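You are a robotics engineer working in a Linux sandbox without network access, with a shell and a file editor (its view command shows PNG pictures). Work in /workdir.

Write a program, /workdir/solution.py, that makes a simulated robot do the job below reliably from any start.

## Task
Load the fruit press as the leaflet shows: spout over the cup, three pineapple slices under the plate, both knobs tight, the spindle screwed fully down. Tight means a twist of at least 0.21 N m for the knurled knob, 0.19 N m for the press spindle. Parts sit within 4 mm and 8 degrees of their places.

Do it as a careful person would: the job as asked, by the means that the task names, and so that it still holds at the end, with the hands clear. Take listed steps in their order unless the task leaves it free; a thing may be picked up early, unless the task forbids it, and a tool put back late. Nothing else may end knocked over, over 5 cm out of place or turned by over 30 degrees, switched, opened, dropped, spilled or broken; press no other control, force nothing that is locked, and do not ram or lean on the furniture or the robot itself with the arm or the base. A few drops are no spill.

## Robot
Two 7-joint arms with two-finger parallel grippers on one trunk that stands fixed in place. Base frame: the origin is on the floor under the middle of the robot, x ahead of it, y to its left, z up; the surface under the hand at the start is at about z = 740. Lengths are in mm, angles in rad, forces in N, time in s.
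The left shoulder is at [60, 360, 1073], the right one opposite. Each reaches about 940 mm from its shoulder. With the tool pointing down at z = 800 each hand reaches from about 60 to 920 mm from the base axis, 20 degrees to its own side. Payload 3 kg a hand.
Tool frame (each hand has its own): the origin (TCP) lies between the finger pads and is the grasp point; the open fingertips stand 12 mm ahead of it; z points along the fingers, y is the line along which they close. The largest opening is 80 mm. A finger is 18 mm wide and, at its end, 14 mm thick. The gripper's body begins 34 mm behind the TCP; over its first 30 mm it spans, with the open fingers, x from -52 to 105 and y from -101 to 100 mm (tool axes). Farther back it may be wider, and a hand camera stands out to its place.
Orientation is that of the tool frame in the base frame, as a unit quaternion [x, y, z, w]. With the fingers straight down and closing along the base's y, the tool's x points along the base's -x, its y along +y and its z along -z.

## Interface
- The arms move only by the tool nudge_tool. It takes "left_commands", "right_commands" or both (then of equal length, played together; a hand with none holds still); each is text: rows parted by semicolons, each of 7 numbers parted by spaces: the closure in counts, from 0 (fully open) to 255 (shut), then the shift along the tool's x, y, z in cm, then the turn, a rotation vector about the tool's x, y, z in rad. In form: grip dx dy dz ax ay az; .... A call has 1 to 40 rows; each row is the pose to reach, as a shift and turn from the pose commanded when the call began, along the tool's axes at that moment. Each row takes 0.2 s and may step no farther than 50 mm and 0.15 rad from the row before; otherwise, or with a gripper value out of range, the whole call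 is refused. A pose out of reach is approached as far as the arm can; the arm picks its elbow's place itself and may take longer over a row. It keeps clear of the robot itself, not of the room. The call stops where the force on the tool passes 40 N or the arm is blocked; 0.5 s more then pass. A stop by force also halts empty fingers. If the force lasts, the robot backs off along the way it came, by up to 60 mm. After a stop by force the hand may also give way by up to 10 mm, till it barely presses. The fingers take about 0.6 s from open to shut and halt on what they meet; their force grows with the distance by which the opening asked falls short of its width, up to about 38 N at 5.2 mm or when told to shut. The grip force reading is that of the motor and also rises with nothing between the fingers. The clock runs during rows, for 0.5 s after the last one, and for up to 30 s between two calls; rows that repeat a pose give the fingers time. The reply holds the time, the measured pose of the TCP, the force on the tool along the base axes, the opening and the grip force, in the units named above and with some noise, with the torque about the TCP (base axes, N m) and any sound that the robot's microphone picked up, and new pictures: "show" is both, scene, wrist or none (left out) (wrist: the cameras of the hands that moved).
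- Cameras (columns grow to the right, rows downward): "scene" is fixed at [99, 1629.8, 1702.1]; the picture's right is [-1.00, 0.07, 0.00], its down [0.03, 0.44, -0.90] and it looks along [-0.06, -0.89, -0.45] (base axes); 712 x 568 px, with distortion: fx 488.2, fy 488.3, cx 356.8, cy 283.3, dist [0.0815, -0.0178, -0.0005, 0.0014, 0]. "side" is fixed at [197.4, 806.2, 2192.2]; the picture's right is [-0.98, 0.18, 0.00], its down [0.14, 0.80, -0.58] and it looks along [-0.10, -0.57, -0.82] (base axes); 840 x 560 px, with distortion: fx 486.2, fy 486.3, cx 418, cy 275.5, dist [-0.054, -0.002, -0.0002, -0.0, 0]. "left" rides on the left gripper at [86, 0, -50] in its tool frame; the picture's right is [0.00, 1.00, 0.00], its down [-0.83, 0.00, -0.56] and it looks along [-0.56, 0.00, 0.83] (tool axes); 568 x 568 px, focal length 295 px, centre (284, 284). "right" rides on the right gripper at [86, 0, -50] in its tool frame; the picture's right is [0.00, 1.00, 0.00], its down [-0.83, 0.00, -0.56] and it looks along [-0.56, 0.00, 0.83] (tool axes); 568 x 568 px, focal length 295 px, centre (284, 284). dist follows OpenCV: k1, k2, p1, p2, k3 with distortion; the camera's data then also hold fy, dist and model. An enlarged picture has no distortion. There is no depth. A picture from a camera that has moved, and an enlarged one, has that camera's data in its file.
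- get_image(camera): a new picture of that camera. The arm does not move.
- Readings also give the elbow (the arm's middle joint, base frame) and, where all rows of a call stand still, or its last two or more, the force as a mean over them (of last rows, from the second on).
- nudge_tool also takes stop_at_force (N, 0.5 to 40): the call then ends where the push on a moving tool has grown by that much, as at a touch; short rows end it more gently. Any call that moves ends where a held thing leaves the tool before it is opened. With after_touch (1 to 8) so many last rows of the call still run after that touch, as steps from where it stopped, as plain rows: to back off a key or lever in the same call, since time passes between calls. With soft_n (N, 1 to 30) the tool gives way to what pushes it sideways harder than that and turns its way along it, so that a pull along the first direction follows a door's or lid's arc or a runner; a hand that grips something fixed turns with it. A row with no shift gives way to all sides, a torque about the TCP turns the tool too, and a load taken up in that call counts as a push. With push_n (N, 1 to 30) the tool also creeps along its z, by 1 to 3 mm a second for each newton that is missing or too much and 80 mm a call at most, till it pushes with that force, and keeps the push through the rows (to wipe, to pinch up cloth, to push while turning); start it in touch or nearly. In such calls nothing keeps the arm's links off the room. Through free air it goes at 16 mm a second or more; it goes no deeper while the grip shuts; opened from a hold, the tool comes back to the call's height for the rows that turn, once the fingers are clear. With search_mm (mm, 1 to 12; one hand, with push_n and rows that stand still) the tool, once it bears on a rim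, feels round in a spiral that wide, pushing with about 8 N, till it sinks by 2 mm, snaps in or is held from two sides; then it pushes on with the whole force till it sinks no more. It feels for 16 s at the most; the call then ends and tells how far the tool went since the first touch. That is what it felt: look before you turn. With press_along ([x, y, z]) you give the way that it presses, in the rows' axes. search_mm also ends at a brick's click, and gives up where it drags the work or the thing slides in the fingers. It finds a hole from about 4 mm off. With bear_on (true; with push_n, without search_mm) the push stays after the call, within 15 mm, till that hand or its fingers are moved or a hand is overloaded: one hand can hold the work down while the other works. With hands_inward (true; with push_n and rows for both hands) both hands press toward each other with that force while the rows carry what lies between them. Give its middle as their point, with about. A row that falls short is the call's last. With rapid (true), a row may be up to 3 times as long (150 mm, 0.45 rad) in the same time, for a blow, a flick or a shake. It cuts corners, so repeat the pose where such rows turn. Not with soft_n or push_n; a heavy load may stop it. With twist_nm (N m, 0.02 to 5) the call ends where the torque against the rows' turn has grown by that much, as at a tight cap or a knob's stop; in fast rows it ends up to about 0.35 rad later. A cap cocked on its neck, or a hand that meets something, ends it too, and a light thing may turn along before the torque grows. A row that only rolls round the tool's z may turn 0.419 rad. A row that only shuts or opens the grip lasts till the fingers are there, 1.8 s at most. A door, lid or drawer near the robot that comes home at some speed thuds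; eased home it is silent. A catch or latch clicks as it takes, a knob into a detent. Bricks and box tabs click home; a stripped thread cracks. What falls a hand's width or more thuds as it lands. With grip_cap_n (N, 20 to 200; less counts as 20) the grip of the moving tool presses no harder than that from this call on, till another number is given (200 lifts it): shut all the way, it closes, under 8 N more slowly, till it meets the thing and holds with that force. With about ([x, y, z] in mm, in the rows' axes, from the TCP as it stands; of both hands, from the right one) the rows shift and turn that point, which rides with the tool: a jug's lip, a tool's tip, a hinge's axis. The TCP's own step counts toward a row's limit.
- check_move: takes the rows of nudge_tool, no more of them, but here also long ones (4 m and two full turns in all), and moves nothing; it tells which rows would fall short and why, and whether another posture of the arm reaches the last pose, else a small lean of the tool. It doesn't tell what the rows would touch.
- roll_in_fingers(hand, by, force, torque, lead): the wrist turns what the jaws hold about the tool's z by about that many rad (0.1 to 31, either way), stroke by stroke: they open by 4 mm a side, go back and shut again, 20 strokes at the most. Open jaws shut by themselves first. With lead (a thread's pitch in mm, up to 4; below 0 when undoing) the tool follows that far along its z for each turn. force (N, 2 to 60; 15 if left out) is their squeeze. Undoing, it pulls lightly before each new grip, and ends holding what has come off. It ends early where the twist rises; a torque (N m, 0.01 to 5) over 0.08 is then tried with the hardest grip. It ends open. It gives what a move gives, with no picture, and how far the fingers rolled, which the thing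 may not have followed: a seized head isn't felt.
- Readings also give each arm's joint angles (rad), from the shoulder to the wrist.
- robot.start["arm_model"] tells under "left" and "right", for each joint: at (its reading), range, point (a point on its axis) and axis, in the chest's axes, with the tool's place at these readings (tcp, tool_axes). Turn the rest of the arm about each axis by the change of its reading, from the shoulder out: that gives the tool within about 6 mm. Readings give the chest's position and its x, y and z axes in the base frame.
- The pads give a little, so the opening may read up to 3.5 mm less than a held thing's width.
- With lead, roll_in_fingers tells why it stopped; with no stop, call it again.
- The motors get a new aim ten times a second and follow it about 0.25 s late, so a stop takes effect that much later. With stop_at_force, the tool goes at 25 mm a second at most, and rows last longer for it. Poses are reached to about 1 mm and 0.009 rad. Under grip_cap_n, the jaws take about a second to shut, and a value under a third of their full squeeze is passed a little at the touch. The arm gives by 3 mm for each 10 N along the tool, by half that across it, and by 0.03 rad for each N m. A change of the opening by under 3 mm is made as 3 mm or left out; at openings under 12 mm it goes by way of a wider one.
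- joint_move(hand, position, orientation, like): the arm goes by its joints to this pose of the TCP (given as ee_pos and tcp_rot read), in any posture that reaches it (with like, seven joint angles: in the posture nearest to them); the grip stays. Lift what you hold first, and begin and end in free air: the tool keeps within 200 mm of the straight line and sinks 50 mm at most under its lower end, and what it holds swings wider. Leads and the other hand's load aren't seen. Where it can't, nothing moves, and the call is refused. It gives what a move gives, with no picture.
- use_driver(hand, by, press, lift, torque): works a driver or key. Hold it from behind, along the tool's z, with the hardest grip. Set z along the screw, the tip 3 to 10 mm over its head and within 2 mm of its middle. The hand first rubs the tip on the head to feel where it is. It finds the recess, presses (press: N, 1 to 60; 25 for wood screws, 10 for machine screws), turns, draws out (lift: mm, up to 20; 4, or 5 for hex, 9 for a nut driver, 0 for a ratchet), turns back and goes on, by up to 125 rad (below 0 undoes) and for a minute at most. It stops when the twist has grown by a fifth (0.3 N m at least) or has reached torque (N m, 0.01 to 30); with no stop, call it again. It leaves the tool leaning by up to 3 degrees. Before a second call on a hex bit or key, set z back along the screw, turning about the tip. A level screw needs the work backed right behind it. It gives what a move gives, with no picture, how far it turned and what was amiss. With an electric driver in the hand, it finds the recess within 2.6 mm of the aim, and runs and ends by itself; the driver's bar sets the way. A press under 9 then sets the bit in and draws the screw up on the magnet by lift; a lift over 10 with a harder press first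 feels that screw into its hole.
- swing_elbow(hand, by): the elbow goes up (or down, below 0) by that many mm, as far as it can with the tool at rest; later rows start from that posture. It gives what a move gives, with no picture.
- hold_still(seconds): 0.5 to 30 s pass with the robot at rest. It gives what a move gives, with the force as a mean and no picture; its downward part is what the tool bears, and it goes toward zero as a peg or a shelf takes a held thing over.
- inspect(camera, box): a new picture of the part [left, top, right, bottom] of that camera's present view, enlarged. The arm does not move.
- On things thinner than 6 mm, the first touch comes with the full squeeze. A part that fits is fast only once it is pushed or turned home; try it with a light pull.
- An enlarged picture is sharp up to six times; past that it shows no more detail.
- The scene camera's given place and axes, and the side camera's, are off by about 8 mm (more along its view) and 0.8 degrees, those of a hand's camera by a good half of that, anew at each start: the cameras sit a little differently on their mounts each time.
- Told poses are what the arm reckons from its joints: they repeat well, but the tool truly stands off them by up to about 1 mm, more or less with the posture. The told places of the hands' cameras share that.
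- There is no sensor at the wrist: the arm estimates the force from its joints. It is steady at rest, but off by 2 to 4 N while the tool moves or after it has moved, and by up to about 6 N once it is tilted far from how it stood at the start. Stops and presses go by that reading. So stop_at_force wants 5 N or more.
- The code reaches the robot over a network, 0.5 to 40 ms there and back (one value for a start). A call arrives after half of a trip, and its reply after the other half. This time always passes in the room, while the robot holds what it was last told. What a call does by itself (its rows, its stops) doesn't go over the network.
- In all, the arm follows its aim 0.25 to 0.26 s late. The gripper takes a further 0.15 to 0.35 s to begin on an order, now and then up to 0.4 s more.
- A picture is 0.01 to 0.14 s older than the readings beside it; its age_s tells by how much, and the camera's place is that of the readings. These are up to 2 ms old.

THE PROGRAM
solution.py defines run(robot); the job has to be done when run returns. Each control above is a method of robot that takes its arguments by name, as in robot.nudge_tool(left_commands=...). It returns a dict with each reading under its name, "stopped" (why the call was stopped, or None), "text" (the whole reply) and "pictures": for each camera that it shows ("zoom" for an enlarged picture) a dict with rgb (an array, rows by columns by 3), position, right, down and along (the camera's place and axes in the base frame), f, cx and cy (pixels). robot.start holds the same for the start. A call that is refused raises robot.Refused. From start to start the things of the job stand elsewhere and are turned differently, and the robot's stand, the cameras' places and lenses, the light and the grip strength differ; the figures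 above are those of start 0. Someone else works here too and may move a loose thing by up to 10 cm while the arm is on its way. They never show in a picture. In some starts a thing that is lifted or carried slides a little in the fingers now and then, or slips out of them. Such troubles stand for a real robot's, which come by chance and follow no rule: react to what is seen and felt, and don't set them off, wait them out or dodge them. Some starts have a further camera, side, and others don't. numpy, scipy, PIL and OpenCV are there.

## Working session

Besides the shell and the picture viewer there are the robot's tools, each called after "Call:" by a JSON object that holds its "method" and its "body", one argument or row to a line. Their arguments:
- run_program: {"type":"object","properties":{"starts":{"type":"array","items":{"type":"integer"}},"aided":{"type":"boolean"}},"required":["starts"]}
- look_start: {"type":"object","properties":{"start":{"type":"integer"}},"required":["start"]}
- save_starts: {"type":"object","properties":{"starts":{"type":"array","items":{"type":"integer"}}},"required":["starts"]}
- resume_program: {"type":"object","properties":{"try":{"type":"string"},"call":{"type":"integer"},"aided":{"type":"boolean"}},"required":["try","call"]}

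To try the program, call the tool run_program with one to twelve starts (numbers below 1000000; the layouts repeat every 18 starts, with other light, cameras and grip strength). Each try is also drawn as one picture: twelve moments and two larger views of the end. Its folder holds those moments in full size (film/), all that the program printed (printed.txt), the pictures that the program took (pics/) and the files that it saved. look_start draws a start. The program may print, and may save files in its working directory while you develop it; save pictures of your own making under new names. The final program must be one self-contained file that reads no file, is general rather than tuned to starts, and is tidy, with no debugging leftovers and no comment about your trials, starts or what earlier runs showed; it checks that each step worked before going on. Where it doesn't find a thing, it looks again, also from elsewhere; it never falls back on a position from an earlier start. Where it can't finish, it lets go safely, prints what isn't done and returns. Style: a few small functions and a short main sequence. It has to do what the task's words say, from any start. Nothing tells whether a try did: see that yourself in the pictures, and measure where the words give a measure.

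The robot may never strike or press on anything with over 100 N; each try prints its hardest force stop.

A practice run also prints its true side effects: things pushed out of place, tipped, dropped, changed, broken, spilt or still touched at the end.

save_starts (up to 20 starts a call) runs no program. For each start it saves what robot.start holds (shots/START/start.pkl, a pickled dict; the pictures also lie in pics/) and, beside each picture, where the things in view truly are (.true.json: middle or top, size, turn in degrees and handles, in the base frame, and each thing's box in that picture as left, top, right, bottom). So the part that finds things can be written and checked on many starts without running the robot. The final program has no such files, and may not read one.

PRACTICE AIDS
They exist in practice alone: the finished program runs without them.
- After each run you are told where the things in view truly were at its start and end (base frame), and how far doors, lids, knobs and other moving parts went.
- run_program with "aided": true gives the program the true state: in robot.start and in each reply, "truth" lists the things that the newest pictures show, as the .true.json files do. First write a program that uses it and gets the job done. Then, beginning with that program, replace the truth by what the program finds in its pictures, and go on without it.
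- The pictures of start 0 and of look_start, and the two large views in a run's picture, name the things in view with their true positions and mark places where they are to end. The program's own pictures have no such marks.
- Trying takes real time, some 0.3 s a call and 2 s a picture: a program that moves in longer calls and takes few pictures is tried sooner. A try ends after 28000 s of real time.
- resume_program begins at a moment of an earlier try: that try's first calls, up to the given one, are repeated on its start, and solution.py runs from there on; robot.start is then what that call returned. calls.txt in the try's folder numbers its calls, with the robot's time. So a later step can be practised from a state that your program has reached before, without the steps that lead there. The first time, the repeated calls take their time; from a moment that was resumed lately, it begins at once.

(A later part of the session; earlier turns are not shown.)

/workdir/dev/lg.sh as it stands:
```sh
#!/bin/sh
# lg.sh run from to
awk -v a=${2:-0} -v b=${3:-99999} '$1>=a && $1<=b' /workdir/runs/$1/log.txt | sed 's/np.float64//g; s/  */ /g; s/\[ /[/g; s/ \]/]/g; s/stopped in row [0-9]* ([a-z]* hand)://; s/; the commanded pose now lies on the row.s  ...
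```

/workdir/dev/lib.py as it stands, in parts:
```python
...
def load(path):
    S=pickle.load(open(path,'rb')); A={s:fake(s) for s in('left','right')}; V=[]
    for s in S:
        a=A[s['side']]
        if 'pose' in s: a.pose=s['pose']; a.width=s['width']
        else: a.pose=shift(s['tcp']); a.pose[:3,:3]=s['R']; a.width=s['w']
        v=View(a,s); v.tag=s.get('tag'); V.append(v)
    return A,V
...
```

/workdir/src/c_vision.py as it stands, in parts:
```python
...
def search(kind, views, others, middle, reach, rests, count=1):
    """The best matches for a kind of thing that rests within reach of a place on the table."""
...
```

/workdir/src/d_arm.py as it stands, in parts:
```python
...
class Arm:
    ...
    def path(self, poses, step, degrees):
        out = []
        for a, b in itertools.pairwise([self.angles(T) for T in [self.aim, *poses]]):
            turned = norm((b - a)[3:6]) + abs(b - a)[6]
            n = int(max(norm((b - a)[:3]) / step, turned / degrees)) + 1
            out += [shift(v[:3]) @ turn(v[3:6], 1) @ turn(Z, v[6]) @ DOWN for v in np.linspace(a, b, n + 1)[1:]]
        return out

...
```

```bash
cd /workdir && for s in 0 1 4 7 14; do echo == $s; dev/lg.sh 017_start$s | grep -E 'roll|TIGHTEN|RETRY' ; done; 
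```

```text
== 0
 433 625 TIGHTEN knob
 444 708 roll 0.3 None 18.675 7 [604.9 -7.8 926.2] 45.8
 445 773 roll 0.3 None 15.708 6 [604.6 -8.1 922.4] 46.6
 446 810 roll 0.3 the twist at the wrist rose to the torque asked for 3.892 4 [604.8 -7.9 922.] 45.8
 447 819 roll 0.42 None 2.007 2 [604.7 -7.7 921.7] 43.0
 517 925 TIGHTEN knob
 527 933 RETRY knob something is in the way
 556 1019 roll 0.3 None 17.279 7 [740.7 -5.2 926.9] 45.8
 557 1084 roll 0.3 None 15.708 6 [740.3 -4.6 925.] 46.8
 558 1121 roll 0.3 the twist at the wrist rose to the torque asked for 5.114 4 [740.5 -4.7 924.4] 45.8
 559 1134 roll 0.42 the twist at the wrist rose to the torque asked for 0.017 2 [740.4 -4.7 924.3] 43.2
 602 1191 TIGHTEN spindle
 612 1269 roll 0.3 None 18.326 7 [673.5 -5.8 967.8] 68.4
 613 1333 roll 0.3 None 15.708 6 [673.7 -6.6 961.6] 68.4
 614 1367 roll 0.3 the twist at the wrist rose to the torque asked for 3.211 4 [673.3 -6.6 960.9] 67.7
 615 1380 roll 0.42 the twist at the wrist rose to the torque asked for 0.017 2 [673.2 -6.4 960.8] 68.4
== 1
 409 566 TIGHTEN knob
 419 638 roll 0.3 None 18.675 7 [678.5 -111.6 924.5] 44.9
 420 700 roll 0.3 None 15.708 6 [677.7 -111.2 921.4] 43.7
 421 732 roll 0.3 the twist at the wrist rose to the torque asked for 3.334 4 [677.9 -111.7 921.] 42.9
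 422 741 roll 0.42 None 2.007 2 [677.8 -111.4 921.2] 42.9
 464 791 TIGHTEN knob
 474 864 roll 0.3 None 18.85 7 [678.9 -246.9 925.5] 45.6
 475 925 roll 0.3 None 15.708 6 [678.6 -247.3 922.2] 46.4
 476 958 roll 0.3 the twist at the wrist rose to the torque asked for 3.211 4 [677.9 -247.8 922.1] 45.6
 477 970 roll 0.42 the twist at the wrist rose to the torque asked for 0.017 2 [678. -247.8 922.1] 43.7
 553 1078 TIGHTEN spindle
 563 1154 roll 0.3 None 18.85 7 [677.5 -180.3 967.1] 68.2
 564 1214 roll 0.3 None 15.708 6 [678.7 -179.9 961.5] 67.5
 565 1238 roll 0.3 the twist at the wrist rose to the torque asked for 2.356 3 [678.2 -179.9 960.9] 67.5
 566 1250 roll 0.42 the twist at the wrist rose to the torque asked for 0.017 2 [678.2 -180. 961.2] 68.6
== 4
 136 203 RETRY sleeve it is not where it was
 414 579 TIGHTEN knob
 424 655 roll 0.3 None 18.675 7 [630. 17.2 924.4] 45.5
 425 719 roll 0.3 None 15.708 6 [630.1 17.2 921.7] 45.3
 426 754 roll 0.3 the twist at the wrist rose to the torque asked for 3.211 4 [629.9 16.9 921.3] 45.5
 427 764 roll 0.42 None 2.007 2 [629.2 18.7 921.9] 45.1
 495 849 TIGHTEN knob
 505 925 roll 0.3 None 19.024 7 [626.5 -118.4 925.4] 45.8
 506 986 roll 0.3 None 15.533 6 [626.3 -119.1 923.1] 44.7
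 507 1020 roll 0.3 the twist at the wrist rose to the torque asked for 3.211 4 [626.7 -118.8 921.6] 44.9
 508 1032 roll 0.42 the twist at the wrist rose to the torque asked for 0.017 2 [627.1 -118.4 921.6] 42.9
 575 1122 TIGHTEN spindle
 585 1197 roll 0.3 None 18.326 7 [628.8 -51.2 968.1] 68.6
 586 1259 roll 0.3 None 15.708 6 [628.8 -51.2 963.4] 68.6
 587 1293 roll 0.3 the twist at the wrist rose to the torque asked for 3.211 4 [629. -50.5 962.5] 68.4
 588 1305 roll 0.42 the twist at the wrist rose to the torque asked for 0.017 2 [629.2 -50.4 962.6] 68.6
== 7
 423 575 TIGHTEN knob
 433 652 roll 0.3 None 18.85 7 [602.8 -218.6 926.8] 42.9
 434 716 roll 0.3 None 15.708 6 [602.8 -218.1 924.2] 44.1
 435 751 roll 0.3 the twist at the wrist rose to the torque asked for 3.211 4 [602.8 -218.5 923.7] 43.7
 436 764 roll 0.42 the twist at the wrist rose to the torque asked for 0.017 2 [603. -218.4 923.6] 43.3
 478 812 TIGHTEN knob
 488 889 roll 0.3 None 18.85 7 [602. -82. 926.8] 46.0
 489 956 roll 0.3 None 15.708 6 [602.2 -82.6 925.3] 46.8
 490 992 roll 0.3 the twist at the wrist rose to the torque asked for 3.211 4 [602.4 -82.5 925.2] 45.6
 491 1005 roll 0.42 the twist at the wrist rose to the torque asked for 0.017 2 [602.5 -82.5 925.1] 43.7
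 580 1144 TIGHTEN spindle
 590 1225 roll 0.3 None 18.85 7 [601.7 -151.1 967.] 68.6
 591 1289 roll 0.3 None 15.708 6 [603.3 -150.2 963.6] 68.6
 592 1324 roll 0.3 the twist at the wrist rose to the torque asked for 3.037 4 [602.3 -151.5 963.2] 68.2
 593 1338 roll 0.42 the twist at the wrist rose to the torque asked for 0.017 2 [602.2 -151.5 963.2] 67.5
== 14
1051 572 RETRY knob it is not where it was
1094 622 TIGHTEN knob
1104 698 roll 0.3 None 18.5 7 [712.8 -28.9 925.9] 44.8
1105 760 roll 0.3 None 15.708 6 [712.8 -28.4 921.9] 43.8
1106 796 roll 0.3 the twist at the wrist rose to the torque asked for 3.997 4 [712.7 -29.2 921.1] 43.4
1107 807 roll 0.42 None 2.007 2 [711.9 -28.6 920.9] 43.8
1220 916 TIGHTEN knob
1230 990 roll 0.3 None 18.151 7 [695.5 -164.5 926.6] 43.8
1231 1052 roll 0.3 None 16.232 6 [695.4 -164.3 923.5] 43.8
1232 1086 roll 0.3 the twist at the wrist rose to the torque asked for 3.211 4 [695.8 -163.7 922.7] 43.8
1233 1104 roll 0.42 None 2.007 3 [695.6 -164.2 922.7] 42.9
1276 1164 TIGHTEN spindle
1286 1241 roll 0.3 None 18.326 7 [704.9 -95.4 967.9] 68.6
1287 1304 roll 0.3 None 15.533 6 [705.6 -95.5 963.] 68.6
1288 1340 roll 0.3 the twist at the wrist rose to the torque asked for 3.63 4 [705. -96.2 962.] 68.6
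1289 1353 roll 0.42 the twist at the wrist rose to the torque asked for 0.017 2 [704.8 -96. 962.] 68.3
```

```bash
cd /workdir && W=220 dev/lg.sh 017_start0 505 560; grep '^527 ' -A3 runs/017_start0/texts.txt | cut -c1-900; cut -c1-420 runs/017_start0/reach.txt | head -12
```

```text
 506 908 stop right  FORCE [741.4 -4.1 933.2] of [741.4 -4. 926.6] w 29.3
 507 910 stop right  FORCE [740.8 -4. 933.7] of [741.4 -4. 926.6] w 29.0
 508 916 search time: 915.7
 508 916 put short 0.8 off [-0.4 -0.4]
 517 925 track frame 0.62 [672.6 -5.6 796.3] t0.1 [err [0.4 0.7 -0.4] t0] moved [-0.1 0.2 0.2] scores [0.62]
 517 925 track knob 0.79 [740.7 -4.1 925.7] t0.0 [err [-0.3 -0.1 0.2] t0] moved [-0.3 0. 0.1] scores [0.67, 0.79]
 517 925 seat knob [-0. -0.5 0.] 0.0
 517 925 TIGHTEN knob
 522 928 sight knob 0.71 [740.7 -3.7 925.2] t0.0 [err [-0.3 0.3 -0.3] t0] moved [0. 0.4 -0.5]
 527 933 RETRY knob something is in the way
 551 947 sight knob 0.72 [740.6 -4.7 926.2] t0.0 [err [-0.4 -0.7 0.7] t0] moved [-0.1 -1. 1.]
 556 1019 roll 0.3 None 17.279 7 [740.7 -5.2 926.9] 45.8
 557 1084 roll 0.3 None 15.708 6 [740.3 -4.6 925.] 46.8
 558 1121 roll 0.3 the twist at the wrist rose to the torque asked for 5.114 4 [740.5 -4.7 924.4] 45.8
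 559 1134 roll 0.42 the twist at the wrist rose to the torque asked for 0.017 2 [740.4 -4.7 924.3] 43.2
right from [ 758.2   -4.3 1022.6   -0.4    0.9    0.    75. ] to [740.7  -3.7 928.7   0.    0.    0.   75. ] 4.3 1 right hand would fall short: row 1 (row 1: joint 4 at its end (1 is at the shoulder); short by 69.0 mm and 0.0 rad; another posture of the arm reaches the last pose)
right from [ 758.2   -4.3 1022.6   -0.4    0.9    0.    75. ] to [740.7  -3.7 928.7   0.    0.    0.   60. ] 4.3 1 right hand would fall short: row 1 (row 1: joint 4 at its end (1 is at the shoulder); short by 69.0 mm and 0.192 rad; another posture of the arm reaches the last pose)
right from [ 758.2   -4.3 1022.6   -0.4    0.9    0.    75. ] to [740.7  -3.7 928.7   0.    0.    0.   90. ] 4.3 1 right hand would fall short: row 1 (row 1: joint 4 at its end (1 is at the shoulder); short by 69.0 mm and 0.175 rad; another posture of the arm reaches the last pose)
right from [ 758.2   -4.3 1022.6   -0.4    0.9    0.    75. ] to [740.7  -3.7 928.7   0.    0.    0.   45. ] 4.4 1 right hand would fall short: row 1 (row 1: joint 4 at its end (1 is at the shoulder); short by 69.0 mm and 0.384 rad; another posture of the arm reaches the last pose)
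right from [ 758.2   -4.3 1022.6   -0.4    0.9    0.    75. ] to [740.7  -3.7 928.7   0.    0.    0.  105. ] 4.4 1 right hand would fall short: row 1 (row 1: joint 4 at its end (1 is at the shoulder); short by 69.0 mm and 0.384 rad; another posture of the arm reaches the last pose)
right from [ 758.2   -4.3 1022.6   -0.4    0.9    0.    75. ] to [740.7  -3.7 928.7   0.    0.    0.   30. ] 4.5 1 right hand would fall short: row 1 (row 1: joint 4 at its end (1 is at the shoulder); short by 69.0 mm and 0.559 rad; another posture of the arm reaches the last pose)
right from [ 758.2   -4.3 1022.6   -0.4    0.9    0.    75. ] to [740.7  -3.7 928.7   0.    0.    0.  120. ] 4.5 1 right hand would fall short: row 1 (row 1: joint 4 at its end (1 is at the shoulder); short by 69.0 mm and 0.559 rad; another posture of the arm reaches the last pose)
left from [ 400.  450. 1080.    0.    0.    0.    0.] to [740.7  -3.7 928.7   0.    0.    0.  -75. ] 4.5 2 left hand would fall short: row 2 (row 2: the arm would meet the other arm; short by 145.0 mm and 0.332 rad; no clear posture reaches the last pose from here)
left from [ 400.  450. 1080.    0.    0.    0.    0.] to [740.7  -3.7 928.7   0.    0.    0.  -60. ] 4.6 2 left hand would fall short: row 2 (row 2: the arm would meet the other arm; short by 138.0 mm and 0.244 rad; no clear posture reaches the last pose from here)
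left from [ 400.  450. 1080.    0.    0.    0.    0.] to [740.7  -3.7 928.7   0.    0.    0.  -90. ] 4.6 2 left hand would fall short: row 2 (row 2: the arm would meet the other arm; short by 133.0 mm and 0.349 rad; no clear posture reaches the last pose from here)
left from [ 400.  450. 1080.    0.    0.    0.    0.] to [740.7  -3.7 928.7   0.    0.    0.  -45. ] 4.6 2 left hand would fall short: row 2 (row 2: the arm would meet the other arm; short by 122.0 mm and 0.175 rad; no clear posture reaches the last pose from here)
left from [ 400.  450. 1080.    0.    0.    0.    0.] to [ 740.7   -3.7  928.7    0.     0.     0.  -105. ] 4.7 2 left hand would fall short: row 2 (row 2: the arm would meet the other arm; short by 109.0 mm and 0.332 rad; no clear posture reaches the last pose from here; it does with the tool turned by [-0.454, -0.262, 0.0] rad about the base axes)
```

```bash
cd /workdir && grep -h -i -E 'sound|crack|thud|click' runs/017_*/texts.txt | cut -c1-200 | sort | uniq -c; awk '/^446 /,/^5[0-9][0-9] /' runs/017_start0/texts.txt | head -40 | cut -c1-300; sed -n 520,560p runs/017_start0/calls.txt | cut -c1-200
```

```text
446 time: 809.8
left_ee_pos: [400.3, 449.9, 1079.9]
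left_tcp_rot: [0.0, 1.0, 0.0, 0.001]
left_contact_force: [-0.4, 0.8, -1.3]
left_mean force: [-0.44, 0.87, -1.28]
left_torque: [-0.19, 0.12, -0.06]
left_width: 79.4
left_finger_force: 0.1
left_joint angles: [-0.017, -0.642, -0.22, 2.641, -0.143, 1.134, -0.134]
left_elbow: [-64.9, 376.0, 1374.2]
right_ee_pos: [604.8, -7.9, 922.0]
right_tcp_rot: [-0.705, 0.71, 0.0, 0.0]
right_contact_force: [-1.7, 0.4, -2.1]
right_mean force: [-1.68, 0.27, -1.9]
right_torque: [-0.26, -0.09, -0.03]
right_width: 45.8
right_finger_force: 0.0
right_joint angles: [0.415, 0.475, 0.176, 1.815, -0.106, 0.862, -0.923]
right_elbow: [252.9, -259.0, 1316.9]
chest position: [0.0, -0.1, 1073.0]
chest axes: [[1.0, 0.0, 0.0], [0.0, 1.0, 0.0], [0.0, 0.0, 1.0]]
fingers rolled: 3.892
strokes: 4
stopped: the twist at the wrist rose to the torque asked for
506 time: 908.4
520 927.2 s get_image
521 928.1 s nudge_tool
522 928.1 s get_image
523 929.4 s nudge_tool
524 930.1 s nudge_tool
525 930.8 s nudge_tool
526 931.7 s nudge_tool
527 932.6 s nudge_tool
528 933.8 s nudge_tool
529 935.5 s nudge_tool
530 935.5 s check_move
531 935.5 s check_move
532 935.6 s check_move
533 935.6 s check_move
534 935.6 s check_move
535 935.7 s check_move
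536 935.7 s check_move
537 937.1 s nudge_tool
538 937.1 s check_move
539 938.6 s nudge_tool
540 938.6 s check_move
541 939.8 s nudge_tool
542 939.8 s check_move
543 941.1 s nudge_tool
544 941.1 s check_move
545 942.9 s nudge_tool
546 942.9 s check_move
547 942.9 s check_move
548 946.1 s nudge_tool
549 946.1 s get_image
550 947.4 s nudge_tool
551 947.4 s get_image
552 948.4 s nudge_tool
553 949.4 s nudge_tool
554 952.3 s nudge_tool
555 953.4 s nudge_tool
556 1019.1 s roll_in_fingers
557 1083.5 s roll_in_fingers
558 1121.3 s roll_in_fingers
559 1134.2 s roll_in_fingers
560 1135.9 s nudge_tool
```

```bash
cd /workdir && cat runs/017_start0/printed.txt | cut -c1-600 | tail -40; python3 -c "
import pickle
st=pickle.load(open('shots/0/start.pkl','rb'))
for s in ('left','right'):
    for k,v in st['arm_model'][s].items(): print(s,k,v)
"
```

```text
knob: something is in the way; trying again
left at [0.18588, -0.29287, 0.14294, 2.53753, 0.05358, 0.89221, 0.29042]
left range [[-2.86234, 2.86234], [-1.72788, 1.72788], [-2.86234, 2.86234], [0.10472, 3.03687], [-2.86234, 2.86234], [-0.57596, 3.12414], [-3.64774, 2.07694]]
left point [[60.0, 360.0, 0.0], [60.0, 360.0, 0.0], [-29.7, 376.9, 302.5], [45.0, 350.9, 326.1], [380.2, 246.4, 150.1], [380.2, 246.4, 150.1], [464.8, 221.1, 43.4]]
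left axis [[0.0, 0.0, -1.0], [0.1848, 0.9828, 0.0], [0.2837, -0.0533, -0.9574], [0.3169, 0.9476, 0.0411], [-0.7476, 0.2229, 0.6256], [0.2852, 0.9585, -0.0007], [-0.0023, 0.0014, 1.0]]
left slides [False, False, False, False, False, False, False]
left tcp [465.0, 221.0, -56.6]
left tool_axes [[-1.0, -0.0012, -0.0022], [-0.0012, 1.0, -0.0014], [0.0023, -0.0014, -1.0]]
right at [0.12252, 0.14573, 0.0829, 2.05966, -0.01484, 0.93689, 0.21345]
right range [[-2.86234, 2.86234], [-1.72788, 1.72788], [-2.86234, 2.86234], [0.10472, 3.03687], [-2.86234, 2.86234], [-0.57596, 3.12414], [-3.64774, 2.07694]]
right point [[60.0, -360.0, 0.0], [60.0, -360.0, 0.0], [105.5, -354.4, 312.7], [185.4, -337.7, 300.7], [535.8, -263.0, 139.7], [535.8, -263.0, 139.7], [621.8, -244.4, 32.7]]
right axis [[0.0, 0.0, 1.0], [-0.1221, 0.9925, 0.0], [0.1441, 0.0177, 0.9894], [-0.203, 0.9791, 0.012], [0.7874, 0.1706, -0.5924], [-0.2117, 0.9773, 0.0], [-0.0001, 0.0, -1.0]]
right slides [False, False, False, False, False, False, False]
right tcp [621.8, -244.4, -67.3]
right tool_axes [[-1.0, 0.0001, 0.0001], [0.0001, 1.0, 0.0], [-0.0001, 0.0, -1.0]]
```

```bash
cd /workdir && for s in 0 1 4 7 14; do echo == $s $(wc -l < runs/017_start$s/reach.txt); python3 - <<E
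import re,collections,os
c=collections.Counter()
p='runs/017_start$s/reach.txt'
if os.path.exists(p):
  for l in open(p):
    m=re.search(r'\(row \d+: ([^;(]*)',l); t=l.strip().split(';')[-1][:45]
    c[(l.split()[0],m and m.group(1),t)]+=1
for k,v in c.most_common(): print(v,k)
E
done; grep -h -E '^[0-9]+ time|left_joint|left_elbow|left_ee' runs/017_start14/texts.txt | paste - - - - | cut -c1-200 | head -30
```

```text
== 0 12
7 ('right', 'joint 4 at its end ', ' another posture of the arm reaches the last ')
4 ('left', 'the arm would meet the other arm', ' no clear posture reaches the last pose from ')
1 ('left', 'the arm would meet the other arm', ' it does with the tool turned by [-0.454, -0.')
== 1 9
8 ('right', 'joint 1, 3, 7 at its end ', ' another posture of the arm reaches the last ')
1 ('left', 'joint 1 at its end ', ' another posture of the arm reaches the last ')
== 4
== 7
== 14 170
146 ('left', 'joint 1 at its end ', ' another posture of the arm reaches the last ')
18 ('left', 'joint 1, 7 at its end ', ' another posture of the arm reaches the last ')
3 ('left', 'joint 2, 7 at its end ', ' another posture of the arm reaches the last ')
1 ('right', 'the arm would meet the other arm', ' it does with the tool turned by [0.524, 0.0,')
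1 ('right', 'the arm would meet the other arm', ' no clear posture reaches the last pose from ')
1 ('right', 'the arm would meet the other arm', ' it does with the tool turned by [0.454, 0.26')
848 time: 402.4	left_ee_pos: [401.0, 449.7, 1080.2]	left_joint angles: [1.159, -1.45, -0.969, 2.532, -1.0, 1.794, 0.653]	left_elbow: [-1.0, 670.1, 1158.0]
1030 time: 549.8	left_ee_pos: [400.4, 449.5, 1080.8]	left_joint angles: [1.098, -1.365, -0.963, 2.539, -0.949, 1.719, 0.606]	left_elbow: [-16.1, 658.0, 1184.0]
1085 time: 612.7	left_ee_pos: [400.2, 449.8, 1080.5]	left_joint angles: [1.093, -1.36, -0.965, 2.541, -0.946, 1.714, 0.602]	left_elbow: [-16.8, 657.2, 1184.9]
1106 time: 796.1	left_ee_pos: [400.2, 449.8, 1080.5]	left_joint angles: [1.086, -1.349, -0.963, 2.541, -0.941, 1.705, 0.597]	left_elbow: [-19.1, 655.1, 1188.0]
1210 time: 905.1	left_ee_pos: [399.8, 450.0, 1079.3]	left_joint angles: [0.974, -1.211, -0.942, 2.56, -0.857, 1.578, 0.515]	left_elbow: [-42.0, 627.9, 1230.1]
1232 time: 1086.2	left_ee_pos: [399.8, 450.0, 1079.3]	left_joint angles: [0.967, -1.204, -0.941, 2.562, -0.853, 1.571, 0.51]	left_elbow: [-42.9, 626.1, 1232.1]
1266 time: 1150.4	left_ee_pos: [399.9, 450.2, 1079.2]	left_joint angles: [0.963, -1.199, -0.939, 2.562, -0.85, 1.567, 0.508]	left_elbow: [-43.1, 625.0, 1233.0]
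1288 time: 1339.5	left_ee_pos: [399.8, 450.0, 1079.3]	left_joint angles: [0.956, -1.19, -0.937, 2.564, -0.843, 1.56, 0.501]	left_elbow: [-44.0, 622.9, 1236.0]
1289 time: 1352.9	left_ee_pos: [399.8, 450.1, 1079.3]	left_joint angles: [0.956, -1.19, -0.937, 2.564, -0.843, 1.56, 0.501]	left_elbow: [-44.0, 622.9, 1236.0]bash: runs/017_start4/reach.txt: No such file or directory
bash: runs/017_start7/reach.txt: No such file or directory
```

```bash
cd /workdir && for s in 0 1 4 7 14; do echo == $s; W=200 dev/lg.sh 017_start$s | awk '/INSTALL spindle/{f=1} f' | grep -E 'plan|put|seat|stop|track spindle|hold' | cut -c1-190; done
```

```text
== 0
 573 1148 track spindle 0.44 [632.8 -275.2 777.4] t69.3 [err [0.6 -1.5 0.3] t69] moved [-3.3 -1.5 0.9] scores [0.41, 0.44]
 573 1148 seat spindle [-47.6 -268.3 -192.3] 69.3
 575 1148 plan right cost 8.7 room 8 w 53 pick [632.8 -275.2 777.4 40.5 -4. 0. -73.8] put [673.6 -5.7 969.6 29.2 -7. 0. 76.4] 2
 589 1172 hold same 0.56 best 0.56 moved [0.1 0. -0.2 -0.1 -0.2 0.] bias [3.2 -3.1 -2.8] w 53.5 spindle 0.44 [643. 1.2 1007.1] t0.2 [err [-0. 0.3 2.1] t0]
 593 1180 put short 2.4 off [0.8 0.6]
 602 1191 track spindle 0.78 [672.6 -5.3 969.8] t0.0 [err [-0.4 0.7 0.8] t0] moved [-0.1 1. -0.] scores [0.69, 0.78]
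 602 1191 seat spindle [0. 0.8 -0.] 0.0
 623 1391 track spindle 0.79 [672.7 -5.2 958.7] t0.0 [err [-0.3 0.8 0.7] t0] moved [-1.1 0.9 0.9] scores [0.71, 0.79]
 623 1391 seat spindle [-0. 1.1 -0.] 0.0
== 1
 491 984 track spindle 0.45 [730.6 -369.4 776.4] t69.4 [err [0.3 0. 0.5] t67] moved [0.2 1.5 0.3] scores [0.42, 0.45]
 491 984 seat spindle [189.4 51.9 -192.3] 69.4
 499 984 no plan
 501 984 plan right cost 1.7 room 8 w 53 pick [730.6 -369.4 776.4 -0.2 0.6 0. 21.] put [416.2 -168. 769.5 1.7 1. 0. 120.] 2
 513 1011 hold same 0.55 best 0.58 moved [-1.2 0.1 0.2 0. -2.4 0.] bias [-2.8 1.2 -3.6] w 53.4 spindle 0.45 [415.5 -168.9 801.2] t71.9 [err [1.2 1. 0.6] t70]
 523 1030 track spindle 0.47 [416. -169. 767.6] t73.6 [err [1.6 -0.8 1.] t72] moved [0. -0.5 -2.4] scores [0.47]
 523 1030 seat spindle [-11.7 -262.2 -201.2] 73.6
 526 1038 plan right cost 9.4 room 8 w 53 pick [416. -169. 767.6 42.4 15.1 0. -49.8] put [678.2 -180.1 968.8 26. -14.9 0. 60.2] 2
 540 1060 hold same 0.52 best 0.53 moved [0.9 0.2 -0.6 0.2 -0.9 -0.] bias [0.1 0.8 -1.8] w 53.4 spindle 0.47 [704.7 -196.3 1006.8] t0.3 [err [-1.1 -0.3 2.8] t2]
 543 1066 stop right  FORCE [677.7 -181.2 972.] of [677.3 -181.2 968.8] w 53.4
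 544 1068 put short 2.2 off [0.4 0.]
 553 1078 track spindle 0.79 [678.7 -180.3 970.3] t0.0 [err [0.7 -0.3 1.3] t0] moved [1.1 0.3 -0.] scores [0.71, 0.79]
 553 1078 seat spindle [0.1 0.9 -0.] 0.0
 574 1262 track spindle 0.78 [678.6 -179.8 959.5] t0.0 [err [0.6 0.2 1.5] t0] moved [0.7 0.4 1.4] scores [0.69, 0.78]
 574 1262 seat spindle [-0.9 2. -0.] 0.0
== 4
 522 1046 track spindle 0.47 [682.5 -200.7 776.7] t72.1 [err [0.1 1.8 -0.8] t72] moved [-6.3 3.2 0.7] scores [0.36, 0.47]
 522 1046 seat spindle [148.4 57.7 -191.6] 72.1
 522 1046 no plan
 524 1046 plan right cost 2.1 room 8 w 53 pick [682.5 -200.7 776.7 7.2 -3.3 0. 65.6] put [386.2 -102. 769.9 6.9 -4. 0. 60.] 4
 536 1071 hold same 0.43 best 0.43 moved [0.1 -0. 0.1 -0. 0.4 0.] bias [-0.1 -0.5 -2.2] w 53.2 spindle 0.47 [386. -102.1 800.2] t72.0 [err [0.7 0.9 0.7] t72]
 546 1083 track spindle 0.49 [384.6 -101.1 768.5] t72.0 [err [0.8 0.7 1.] t72] moved [-1.5 0.4 -1.4] scores [0.49]
 546 1083 seat spindle [54.9 -242.2 -199.8] 72.0
 548 1083 plan right cost 7.0 room 8 w 53 pick [384.6 -101.1 768.5 -36.7 20.5 0. 60.8] put [627.9 -51.2 968.3 28.8 -8.4 0. 73.8] 2
 562 1104 hold same 0.39 best 0.39 moved [0.1 0.1 -0.2 0.1 -0. -0.] bias [0.3 0.2 -1.2] w 53.9 spindle 0.49 [659. -60.3 1005.5] t0.0 [err [0. 0.6 1.5] t0]
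 565 1110 stop right  FORCE [629. -50.6 971.] of [627.3 -51. 968.2] w 53.9
 566 1111 put short 1.8 off [1.6 0.4]
 575 1122 track spindle 0.80 [628.2 -51.5 970.2] t0.0 [err [-0.8 -0.5 1.2] t0] moved [0.5 1.3 -0.] scores [0.71, 0.8]
 575 1122 seat spindle [-2. 0.9 0.] 0.0
 596 1313 track spindle 0.81 [628.4 -51.5 959.3] t0.0 [err [-0.6 -0.5 1.3] t0] moved [-0.1 -1.6 0.1] scores [0.71, 0.81]
 596 1313 seat spindle [1. 0.9 -0.] 0.0
== 7
 505 1020 track spindle 0.44 [764.3 -461.4 777.1] t69.9 [err [-1.2 4.1 3.4] t65] moved [-1.5 6.4 1.7] scores [0.41, 0.44]
 505 1020 seat spindle [-310.9 -162.1 -192.5] 69.9
 505 1020 no plan
 507 1020 plan right cost 6.7 room 8 w 14 pick [790.3 -448.2 767.1 -4.6 9. 0. 27.] put [391.4 -152.5 761.4 -6.9 -4. 0. 120.] 15
 519 1043 hold same 0.60 best 0.61 moved [-0.4 -0. 0.4 -0. 0.7 -0.] bias [-4.3 2.7 5.3] w 12.9 spindle 0.44 [406.8 -177.7 800.1] t71.9 [err [0.5 -0.7 3.6] t67]
 520 1046 stop right  FORCE [392.1 -153.4 765.] of [391.5 -152.7 761.3] w 12.9
 530 1064 track spindle 0.48 [405.4 -177.9 769.1] t72.4 [err [0.3 -0.8 1.8] t72] moved [-1.2 -0.4 -2.4] scores [0.48]
 530 1064 seat spindle [-27.2 196.7 -200.5] 72.4
 533 1070 plan right cost 9.2 room 8 w 53 pick [405.4 -177.9 769.1 41.4 14.2 0. -50.2] put [602. -150.6 969.6 26. -15. 0. 60.] 2
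 547 1093 hold same 0.45 best 0.56 moved [1.6 0.1 -1.7 -0. -1. -0.] bias [1.7 -1.8 -2.5] w 53.8 spindle 0.48 [629.1 -167.4 1007.9] t0.1 [err [0.1 0.7 1.9] t1]
 550 1099 stop right  FORCE [602.8 -150.5 972.] of [602.4 -150.3 967.9] w 53.4
 552 1104 put short 3.1 off [0.4 -0.2]
 557 1109 hold same 0.57 best 0.57 moved [0.3 0. 0.3 0.1 -0.1 0.] bias [1.9 -1.6 -2.6] w 53.4 spindle 0.48 [573.9 -135.4 1006.8] t0.2 [err [-1.2 -0.4 3.8] t0]
 560 1115 stop right  FORCE [602.7 -150.4 972.2] of [602.9 -149.5 967.8] w 53.4
 561 1116 stop right  FORCE [602.7 -150.4 972.2] of [602.9 -149.5 967.8] w 53.4
 562 1121 put short 3.4 off [-0.2 -0.9]
 567 1125 hold same 0.52 best 0.58 moved [0.7 0.1 0.3 0.1 -0.1 -0.] bias [1.8 -1.6 -2.5] w 53.4 spindle 0.48 [574.9 -135.3 1006.5] t0.1 [err [-0.2 -0.3 3.5] t0]
 570 1132 stop right  FORCE [603. -150.1 972.4] of [603.4 -149.1 968.6] w 53.4
 571 1132 stop right  FORCE [603. -150.1 972.4] of [603.4 -149.1 968.6] w 53.4
 571 1132 put short 2.8 off [-0.4 -1.]
 580 1144 track spindle 0.81 [603.3 -150.9 970.4] t0.0 [err [0.3 0.1 1.4] t0] moved [1. 0.5 -0.] scores [0.73, 0.81]
 580 1144 seat spindle [0.1 -1. -0.] 0.0
 601 1348 track spindle 0.80 [602.3 -151. 959.5] t0.0 [err [-0.7 -0. 1.5] t0] moved [-0.3 -0.5 -0.9] scores [0.72, 0.8]
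 601 1348 seat spindle [-0.1 0. -0.] 0.0
== 14
1247 1121 track spindle 0.46 [594.8 -289.8 777.] t70.7 [err [0.7 -0.7 -0.3] t70] moved [0.4 -0.2 0.8] scores [0.46]
1247 1121 seat spindle [205.7 -84. -193.3] 70.7
1249 1121 plan right cost 9.6 room 8 w 53 pick [594.8 -289.8 778. 38. -18. 0. -94.] put [704.1 -97.5 970.6 27.7 -11.4 0. 67.6] 2
1263 1144 hold same 0.40 best 0.40 moved [-0.1 0. -0.1 0.2 -0.1 0.] bias [0.3 -0.2 -1.1] w 53.4 spindle 0.46 [734.3 -109.5 1008.] t0.1 [err [0.3 0.6 2.] t0]
1266 1150 stop right  FORCE [704.8 -96.3 972.6] of [704.1 -97.9 968.6] w 53.4
1267 1152 put short 3.0 off [0.8 1.6]
1276 1164 track spindle 0.85 [705.1 -95.7 970.4] t0.0 [err [0.1 0.3 1.4] t0] moved [1.4 1.2 -0.] scores [0.75, 0.85]
1276 1164 seat spindle [-1.1 0.8 -0.] 0.0
1297 1361 track spindle 0.81 [704.7 -95.7 960.2] t0.0 [err [-0.3 0.3 2.2] t0] moved [-1.1 -0.6 0.1] scores [0.73, 0.81]
1297 1361 seat spindle [0. -0.3 -0.] 0.0
```

```bash
cd /workdir && for s in 0 1 4 7 14; do echo == $s; W=220 dev/lg.sh 017_start$s | grep -E 'hold same' | sed 's/hold same//' | cut -c1-170; done
```

```text
== 0
 89 126  0.72 best 0.72 moved [-0.8 -0.1 0.3 0.1 -0.4 -0.] bias [-2.1 0.6 -0.9] w 49.9 cup 0.89 [641.9 -98. 870.8] t0.1 [err [0.9 -0. 2.] t0]
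 126 188  0.57 best 0.57 moved [-0. 0. -0. 0. 0.3 -0.] bias [-0.4 0.1 0.4] w 20.6 pan 0.81 [640.1 -7.2 944.3] t0.1 [err [-0.5 0.8 2.3] t0]
 166 245  0.60 best 0.59 moved [0.2 0. -0.1 0. 0.1 0.] bias [-2.6 1.6 -0.4] w 71.0 sleeve 0.78 [657.8 -33.6 872.1] t0.1 [err [-0.2 0.4 2.1] t0]
 204 297  0.56 best 0.51 moved [-1. 0.1 0. 0.1 0.8 -0.] bias [-3. 2.3 -1.8] w 53.3 slice 0.89 [651.5 -29.2 925.] t0.2 [err [-0.5 0.8 1.8] t0]
 250 352  0.67 best 0.63 moved [-0.9 0.1 0.4 0. 0.3 0.] bias [-2.9 2.1 -2.2] w 54.0 slice 0.82 [700.1 11.6 951.] t0.3 [err [0.1 -0.4 0.8] t0]
 301 432  0.50 best 0.55 moved [-1. 0. 0. 0.1 1.4 -0.] bias [-2.7 2.1 -1.8] w 53.5 slice 0.89 [652.1 -28.9 925.3] t0.3 [err [0.1 0.1 1.1] t1]
 352 510  0.63 best 0.63 moved [0.2 -0.1 -0.1 -0.1 0.2 0.] bias [0. 0.5 0.] w 20.6 plate 0.89 [644.1 9.6 938.5] t0.1 [err [1.1 0.5 0.5] t1]
 386 556  0.71 best 0.72 moved [0. -0. -0. -0. 0. 0.] bias [0.5 -0.1 0.2] w 27.8 crossbar 0.83 [708. 27.1 947.1] t0.1 [err [-1. -0.7 0.] t0]
 420 604  0.69 best 0.68 moved [-0. -0. -0.1 0.1 -0.1 -0.] bias [-1. 0.6 -1.5] w 29.5 knob 0.76 [574.2 -0.5 960.9] t0.3 [err [0.2 -0.5 0.4] t0]
 476 856  0.73 best 0.77 moved [1.5 0. -0.3 0.1 1.8 -0.] bias [-0.7 -0.3 -8.7] w 28.6 knob 0.62 [471.1 -98.1 785.1] t20.1 [err [-0.3 -1.3 -0.2] t17]
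 503 900  0.62 best 0.66 moved [-0.5 0.1 0.3 -0.1 -0.5 0.] bias [-0.9 0.7 -1.4] w 29.3 knob 0.82 [763.9 -27.5 961.6] t0.1 [err [-0.1 -0.5 1.1] t0]
 589 1172  0.56 best 0.56 moved [0.1 0. -0.2 -0.1 -0.2 0.] bias [3.2 -3.1 -2.8] w 53.5 spindle 0.44 [643. 1.2 1007.1] t0.2 [err [-0. 0.3 2.1] t0]
== 1
 78 125  0.77 best 0.77 moved [0. -0. 0.1 -0. -0. 0.] bias [-2.5 0.8 -0.9] w 50.3 cup 0.87 [570. -208.4 854.8] t0.1 [err [0. 0.6 -0.1] t0]
 115 187  0.42 best 0.43 moved [0.3 -0. -0.2 0. 0. -0.1] bias [-2. 0.5 -0.1] w 20.7 pan 0.74 [677.9 -212.5 942.9] t0.2 [err [0.8 -0.4 -0.1] t0]
 160 245  0.59 best 0.66 moved [-0. -0. 0.2 -0.4 -0.6 0.] bias [-3. 1.7 0.3] w 70.6 sleeve 0.81 [709. -188.5 888.8] t0.2 [err [0. -0.5 -0.2] t0]
 194 283  0.69 best 0.71 moved [-1. 0.1 1. -0.2 -0.7 0.] bias [-2.5 2. -2.2] w 53.4 slice 0.89 [705.9 -196.9 913.2] t0.1 [err [-0.1 0.1 0.] t0]
 230 334  0.69 best 0.70 moved [-0.5 -0. 0.6 0. -0.3 -0.] bias [-3.1 2.7 -2.4] w 53.4 slice 0.85 [705.6 -196.8 912.8] t0.1 [err [-0.4 0.2 -0.4] t0]
 280 408  0.58 best 0.56 moved [-0.6 0.1 -0.1 -0. 0.8 0.] bias [-3.7 3. -2.] w 53.0 slice 0.88 [706.1 -196.1 913.] t0.1 [err [0.1 -0.1 -0.2] t0]
 328 469  0.59 best 0.59 moved [0.1 0.1 0. -0.2 0.9 0.] bias [-0.1 -0.2 0.7] w 21.1 plate 0.83 [650.1 -164.3 894.2] t0.2 [err [0.1 0.7 -0.8] t0]
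 363 511  0.65 best 0.65 moved [0.1 0. -0. -0.1 0. 0.] bias [0.6 -0.9 0.4] w 28.1 crossbar 0.83 [711.9 -216.5 947.2] t0.0 [err [-0.2 0.5 0.1] t0]
 397 551  0.54 best 0.53 moved [-0.5 -0. 0.2 -0. 0. -0.] bias [-0.1 -0.2 0.] w 28.9 knob 0.77 [650.4 -97.4 960.9] t0.3 [err [0.4 -0.4 -0.6] t0]
 452 776  0.65 best 0.65 moved [-1.2 0.1 0.8 -0. 0.6 0.] bias [0.7 -0.7 -0.5] w 29.6 knob 0.72 [705.9 -264.7 960.8] t0.0 [err [-0.1 -0.7 -0.7] t0]
 513 1011  0.55 best 0.58 moved [-1.2 0.1 0.2 0. -2.4 0.] bias [-2.8 1.2 -3.6] w 53.4 spindle 0.45 [415.5 -168.9 801.2] t71.9 [err [1.2 1. 0.6] t70]
 540 1060  0.52 best 0.53 moved [0.9 0.2 -0.6 0.2 -0.9 -0.] bias [0.1 0.8 -1.8] w 53.4 spindle 0.47 [704.7 -196.3 1006.8] t0.3 [err [-1.1 -0.3 2.8] t2]
== 4
 78 125  0.71 best 0.75 moved [-1.8 -0.1 0.8 0.1 -0.8 -0.] bias [-0.3 -0.2 0.1] w 50.6 cup 0.90 [519.5 -75.8 884.9] t0.1 [err [0.5 0.2 0.] t0]
 112 171  0.53 best 0.53 moved [0.1 -0. -0. 0. -0. 0.] bias [-1.9 0.9 -0.1] w 20.9 pan 0.80 [627. -82.6 944.9] t0.2 [err [-0.1 -0.3 0.9] t0]
 164 230  0.71 best 0.71 moved [-0. -0. 0. -0.1 -0. 0.] bias [-1.5 1.3 -0.6] w 71.1 sleeve 0.77 [596.4 -58.3 870.] t0.2 [err [-0.6 -0.3 1.] t0]
 201 290  0.57 best 0.68 moved [-0.5 0.1 -0.9 -0.2 2.6 0.] bias [-2.8 2.7 -2.1] w 53.9 slice 0.88 [658.7 -59.5 912.5] t0.2 [err [-0.3 -0.4 -0.7] t0]
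 236 336  0.57 best 0.56 moved [-0.9 0.1 0.1 -0.2 0.7 0.] bias [-2.5 2.2 -1.9] w 53.9 slice 0.90 [597.3 -58.3 913.2] t0.1 [err [0.3 0.7 1.] t0]
 284 404  0.61 best 0.61 moved [-0.3 0. -0.7 -0.2 1.6 0.] bias [-2.8 2.6 -2.2] w 54.1 slice 0.84 [659.3 -59.5 912.7] t0.1 [err [-0.7 -0.5 -0.5] t0]
 333 466  0.66 best 0.65 moved [0.3 0. 0.1 -0.1 1.1 -0.] bias [-0.4 1.2 1.2] w 20.9 plate 0.89 [659. -50.7 894.] t0.3 [err [0. 0.3 -0.] t1]
 367 506  0.62 best 0.63 moved [0. -0. -0. -0. 0. 0.] bias [0.3 0.1 -0.1] w 27.9 crossbar 0.85 [660.4 -88.6 946.4] t0.0 [err [0.2 0.4 -0.7] t0]
 401 556  0.48 best 0.61 moved [-0.2 0.1 0.9 0.1 3.7 -0.] bias [0.4 -0.5 -1.7] w 27.7 knob 0.71 [657.3 31.7 960.8] t0.2 [err [-0.7 0.6 -0.7] t0]
 457 805  0.56 best 0.68 moved [-2.6 -0.1 2.8 -0. 4.5 -0.] bias [0.9 -0.1 -3.2] w 27.5 knob 0.63 [379.5 -121.9 784.2] t20.1 [err [-0.2 0.3 0.9] t21]
 483 834  0.58 best 0.58 moved [-2.9 0.1 1.5 0. 0.1 0.] bias [2.4 -1.5 -0.3] w 29.0 knob 0.82 [657.8 -127.7 960.2] t0.2 [err [-0.2 -0.7 -0.3] t0]
 536 1071  0.43 best 0.43 moved [0.1 -0. 0.1 -0. 0.4 0.] bias [-0.1 -0.5 -2.2] w 53.2 spindle 0.47 [386. -102.1 800.2] t72.0 [err [0.7 0.9 0.7] t72]
 562 1104  0.39 best 0.39 moved [0.1 0.1 -0.2 0.1 -0. -0.] bias [0.3 0.2 -1.2] w 53.9 spindle 0.49 [659. -60.3 1005.5] t0.0 [err [0. 0.6 1.5] t0]
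== 7
 113 140  0.69 best 0.68 moved [-0.3 -0.1 0.1 0.1 -0.1 -0.] bias [-2.1 1. 0.8] w 50.3 cup 0.90 [678.6 -177.5 840.] t0.3 [err [-0.4 0.5 0.2] t0]
 150 202  0.58 best 0.62 moved [0.2 0. -0.5 -0.3 -0.2 0.1] bias [-2.5 0.9 -0.3] w 20.7 pan 0.80 [602.7 -182.1 943.5] t0.3 [err [-0.3 0.8 -0.4] t0]
 185 252  0.68 best 0.68 moved [0.4 0.3 -0.1 -0.2 0.2 0.] bias [-2.2 0.8 -0.3] w 71.0 sleeve 0.78 [574.8 -166.5 871.8] t0.3 [err [-0.2 -0.5 -0.2] t0]
 222 313  0.68 best 0.70 moved [-0.5 -0.1 0.4 0. -0.1 0.] bias [-3.6 2.9 -2.3] w 53.4 slice 0.90 [630.3 -166.6 913.5] t0.1 [err [-0.7 -0.6 0.3] t0]
 259 368  0.60 best 0.52 moved [-0.5 -0.1 0.1 -0.1 1.3 0.] bias [-3.1 2.1 -2.] w 53.8 slice 0.91 [629.3 -166.6 913.] t0.3 [err [0.4 -0.6 -0.2] t0]
 293 407  0.70 best 0.70 moved [-0.5 -0.1 0.4 -0. -0.2 -0.] bias [-3.4 2.4 -2.2] w 53.8 slice 0.85 [630.1 -167.2 913.4] t0.1 [err [0.1 -0.2 -0.8] t0]
 341 468  0.67 best 0.67 moved [0. 0. -0. -0.1 -0.1 -0.] bias [-0.3 0.3 0.9] w 20.7 plate 0.83 [574. -133.9 893.6] t0.1 [err [0. 0.2 0.6] t0]
 375 514  0.75 best 0.75 moved [0. -0.1 0.1 0.1 0.1 0.1] bias [0.1 0.2 0.1] w 28.1 crossbar 0.82 [570.2 -114.7 947.2] t0.3 [err [0.3 0.3 0.1] t0]
 409 555  0.60 best 0.58 moved [-0.8 0.1 0.3 -0.1 0.6 -0.] bias [0.4 -0.7 -1.1] w 27.7 knob 0.79 [574.9 -203.1 960.2] t0.1 [err [-0.1 -0.1 -0.3] t0]
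 466 797  0.58 best 0.62 moved [-4.5 -0.1 2.2 0. -1. -0.] bias [3.6 -2. 0.5] w 29.6 knob 0.75 [571.5 -74.6 959.9] t0.0 [err [-0.5 -1.6 0.4] t0]
 519 1043  0.60 best 0.61 moved [-0.4 -0. 0.4 -0. 0.7 -0.] bias [-4.3 2.7 5.3] w 12.9 spindle 0.44 [406.8 -177.7 800.1] t71.9 [err [0.5 -0.7 3.6] t67]
 547 1093  0.45 best 0.56 moved [1.6 0.1 -1.7 -0. -1. -0.] bias [1.7 -1.8 -2.5] w 53.8 spindle 0.48 [629.1 -167.4 1007.9] t0.1 [err [0.1 0.7 1.9] t1]
 557 1109  0.57 best 0.57 moved [0.3 0. 0.3 0.1 -0.1 0.] bias [1.9 -1.6 -2.6] w 53.4 spindle 0.48 [573.9 -135.4 1006.8] t0.2 [err [-1.2 -0.4 3.8] t0]
 567 1125  0.52 best 0.58 moved [0.7 0.1 0.3 0.1 -0.1 -0.] bias [1.8 -1.6 -2.5] w 53.4 spindle 0.48 [574.9 -135.3 1006.5] t0.1 [err [-0.2 -0.3 3.5] t0]
== 14
 81 123  0.79 best 0.80 moved [-0.4 0. 0.3 -0. -0.2 -0.] bias [-2.4 1.1 -0.9] w 49.8 cup 0.89 [594.4 -110.1 855.2] t0.1 [err [0.4 -0.1 0.3] t0]
 118 176  0.59 best 0.59 moved [-0. -0. -0.2 -0.1 -0.1 -0.] bias [-2. 1.4 0.1] w 20.6 pan 0.79 [699.6 -128.2 944.] t0.1 [err [0.7 -0.4 1.] t0]
 732 245  0.75 best 0.75 moved [-0.1 -0. 0.1 -0.1 0. -0.] bias [-2.3 1.7 -0.6] w 70.2 sleeve 0.79 [419.7 -99.9 804.8] t0.1 [err [-0.3 0.1 -0.2] t0]
 761 280  0.60 best 0.62 moved [-0.3 0. 0.2 0. -0.1 -0.] bias [0.1 0.2 0.1] w 71.4 sleeve 0.78 [734.1 -108.2 871.1] t0.2 [err [0.1 0.8 1.1] t0]
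 797 336  0.60 best 0.56 moved [-0.3 0. -0.3 0.1 1.5 -0.] bias [-2.5 2.7 -2.] w 53.6 slice 0.87 [734.4 -108.9 914.] t0.3 [err [0.4 0.1 0.8] t0]
 831 374  0.67 best 0.68 moved [-0.7 -0. 0.6 0.1 -0.2 0.] bias [-2.7 2.8 -2.5] w 54.1 slice 0.88 [733.3 -108.8 913.6] t0.2 [err [0.3 0.2 1.4] t0]
 952 450  0.68 best 0.69 moved [0. -0.1 0.1 -0. 0. 0.] bias [-2.8 1.7 -0.3] w 53.9 slice 0.90 [674.2 -108.7 916.4] t0.1 [err [-0.8 0.3 0.2] t0]
 992 501  0.63 best 0.64 moved [0.2 -0.1 -0.1 0. 1. 0.] bias [-0.1 0.4 0.7] w 20.6 plate 0.86 [733.6 -107.7 894.4] t0.1 [err [0.6 0.3 1.4] t0]
1027 543  0.48 best 0.71 moved [0.1 0. 2.1 -0. 0.2 0.1] bias [0.3 -0.2 0.4] w 28.0 crossbar 0.84 [731.6 -135.8 946.3] t0.2 [err [0.1 -0.1 3.2] t0]
1082 606  0.68 best 0.68 moved [2.4 -0.1 -1.4 0. 1.3 -0.] bias [-3.3 2. -2.9] w 27.5 knob 0.76 [683.3 -16.3 961.6] t0.1 [err [0.3 0.7 1.1] t0]
1169 848  0.80 best 0.83 moved [1.7 -0.2 -0. 0.3 4.6 0.1] bias [-1.7 0.2 -3.7] w 27.5 knob 0.82 [453.3 -96.4 784.5] t110.3 [err [0.6 -0.2 0.7] t112]
1207 899  0.64 best 0.64 moved [-0.2 -0. 0.1 0.1 0.6 -0.] bias [-0.8 0.3 -1.3] w 29.1 knob 0.78 [725.8 -175.8 960.6] t0.4 [err [-0.2 0.2 1.1] t1]
1263 1144  0.40 best 0.40 moved [-0.1 0. -0.1 0.2 -0.1 0.] bias [0.3 -0.2 -1.1] w 53.4 spindle 0.46 [734.3 -109.5 1008.] t0.1 [err [0.3 0.6 2.] t0]
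```

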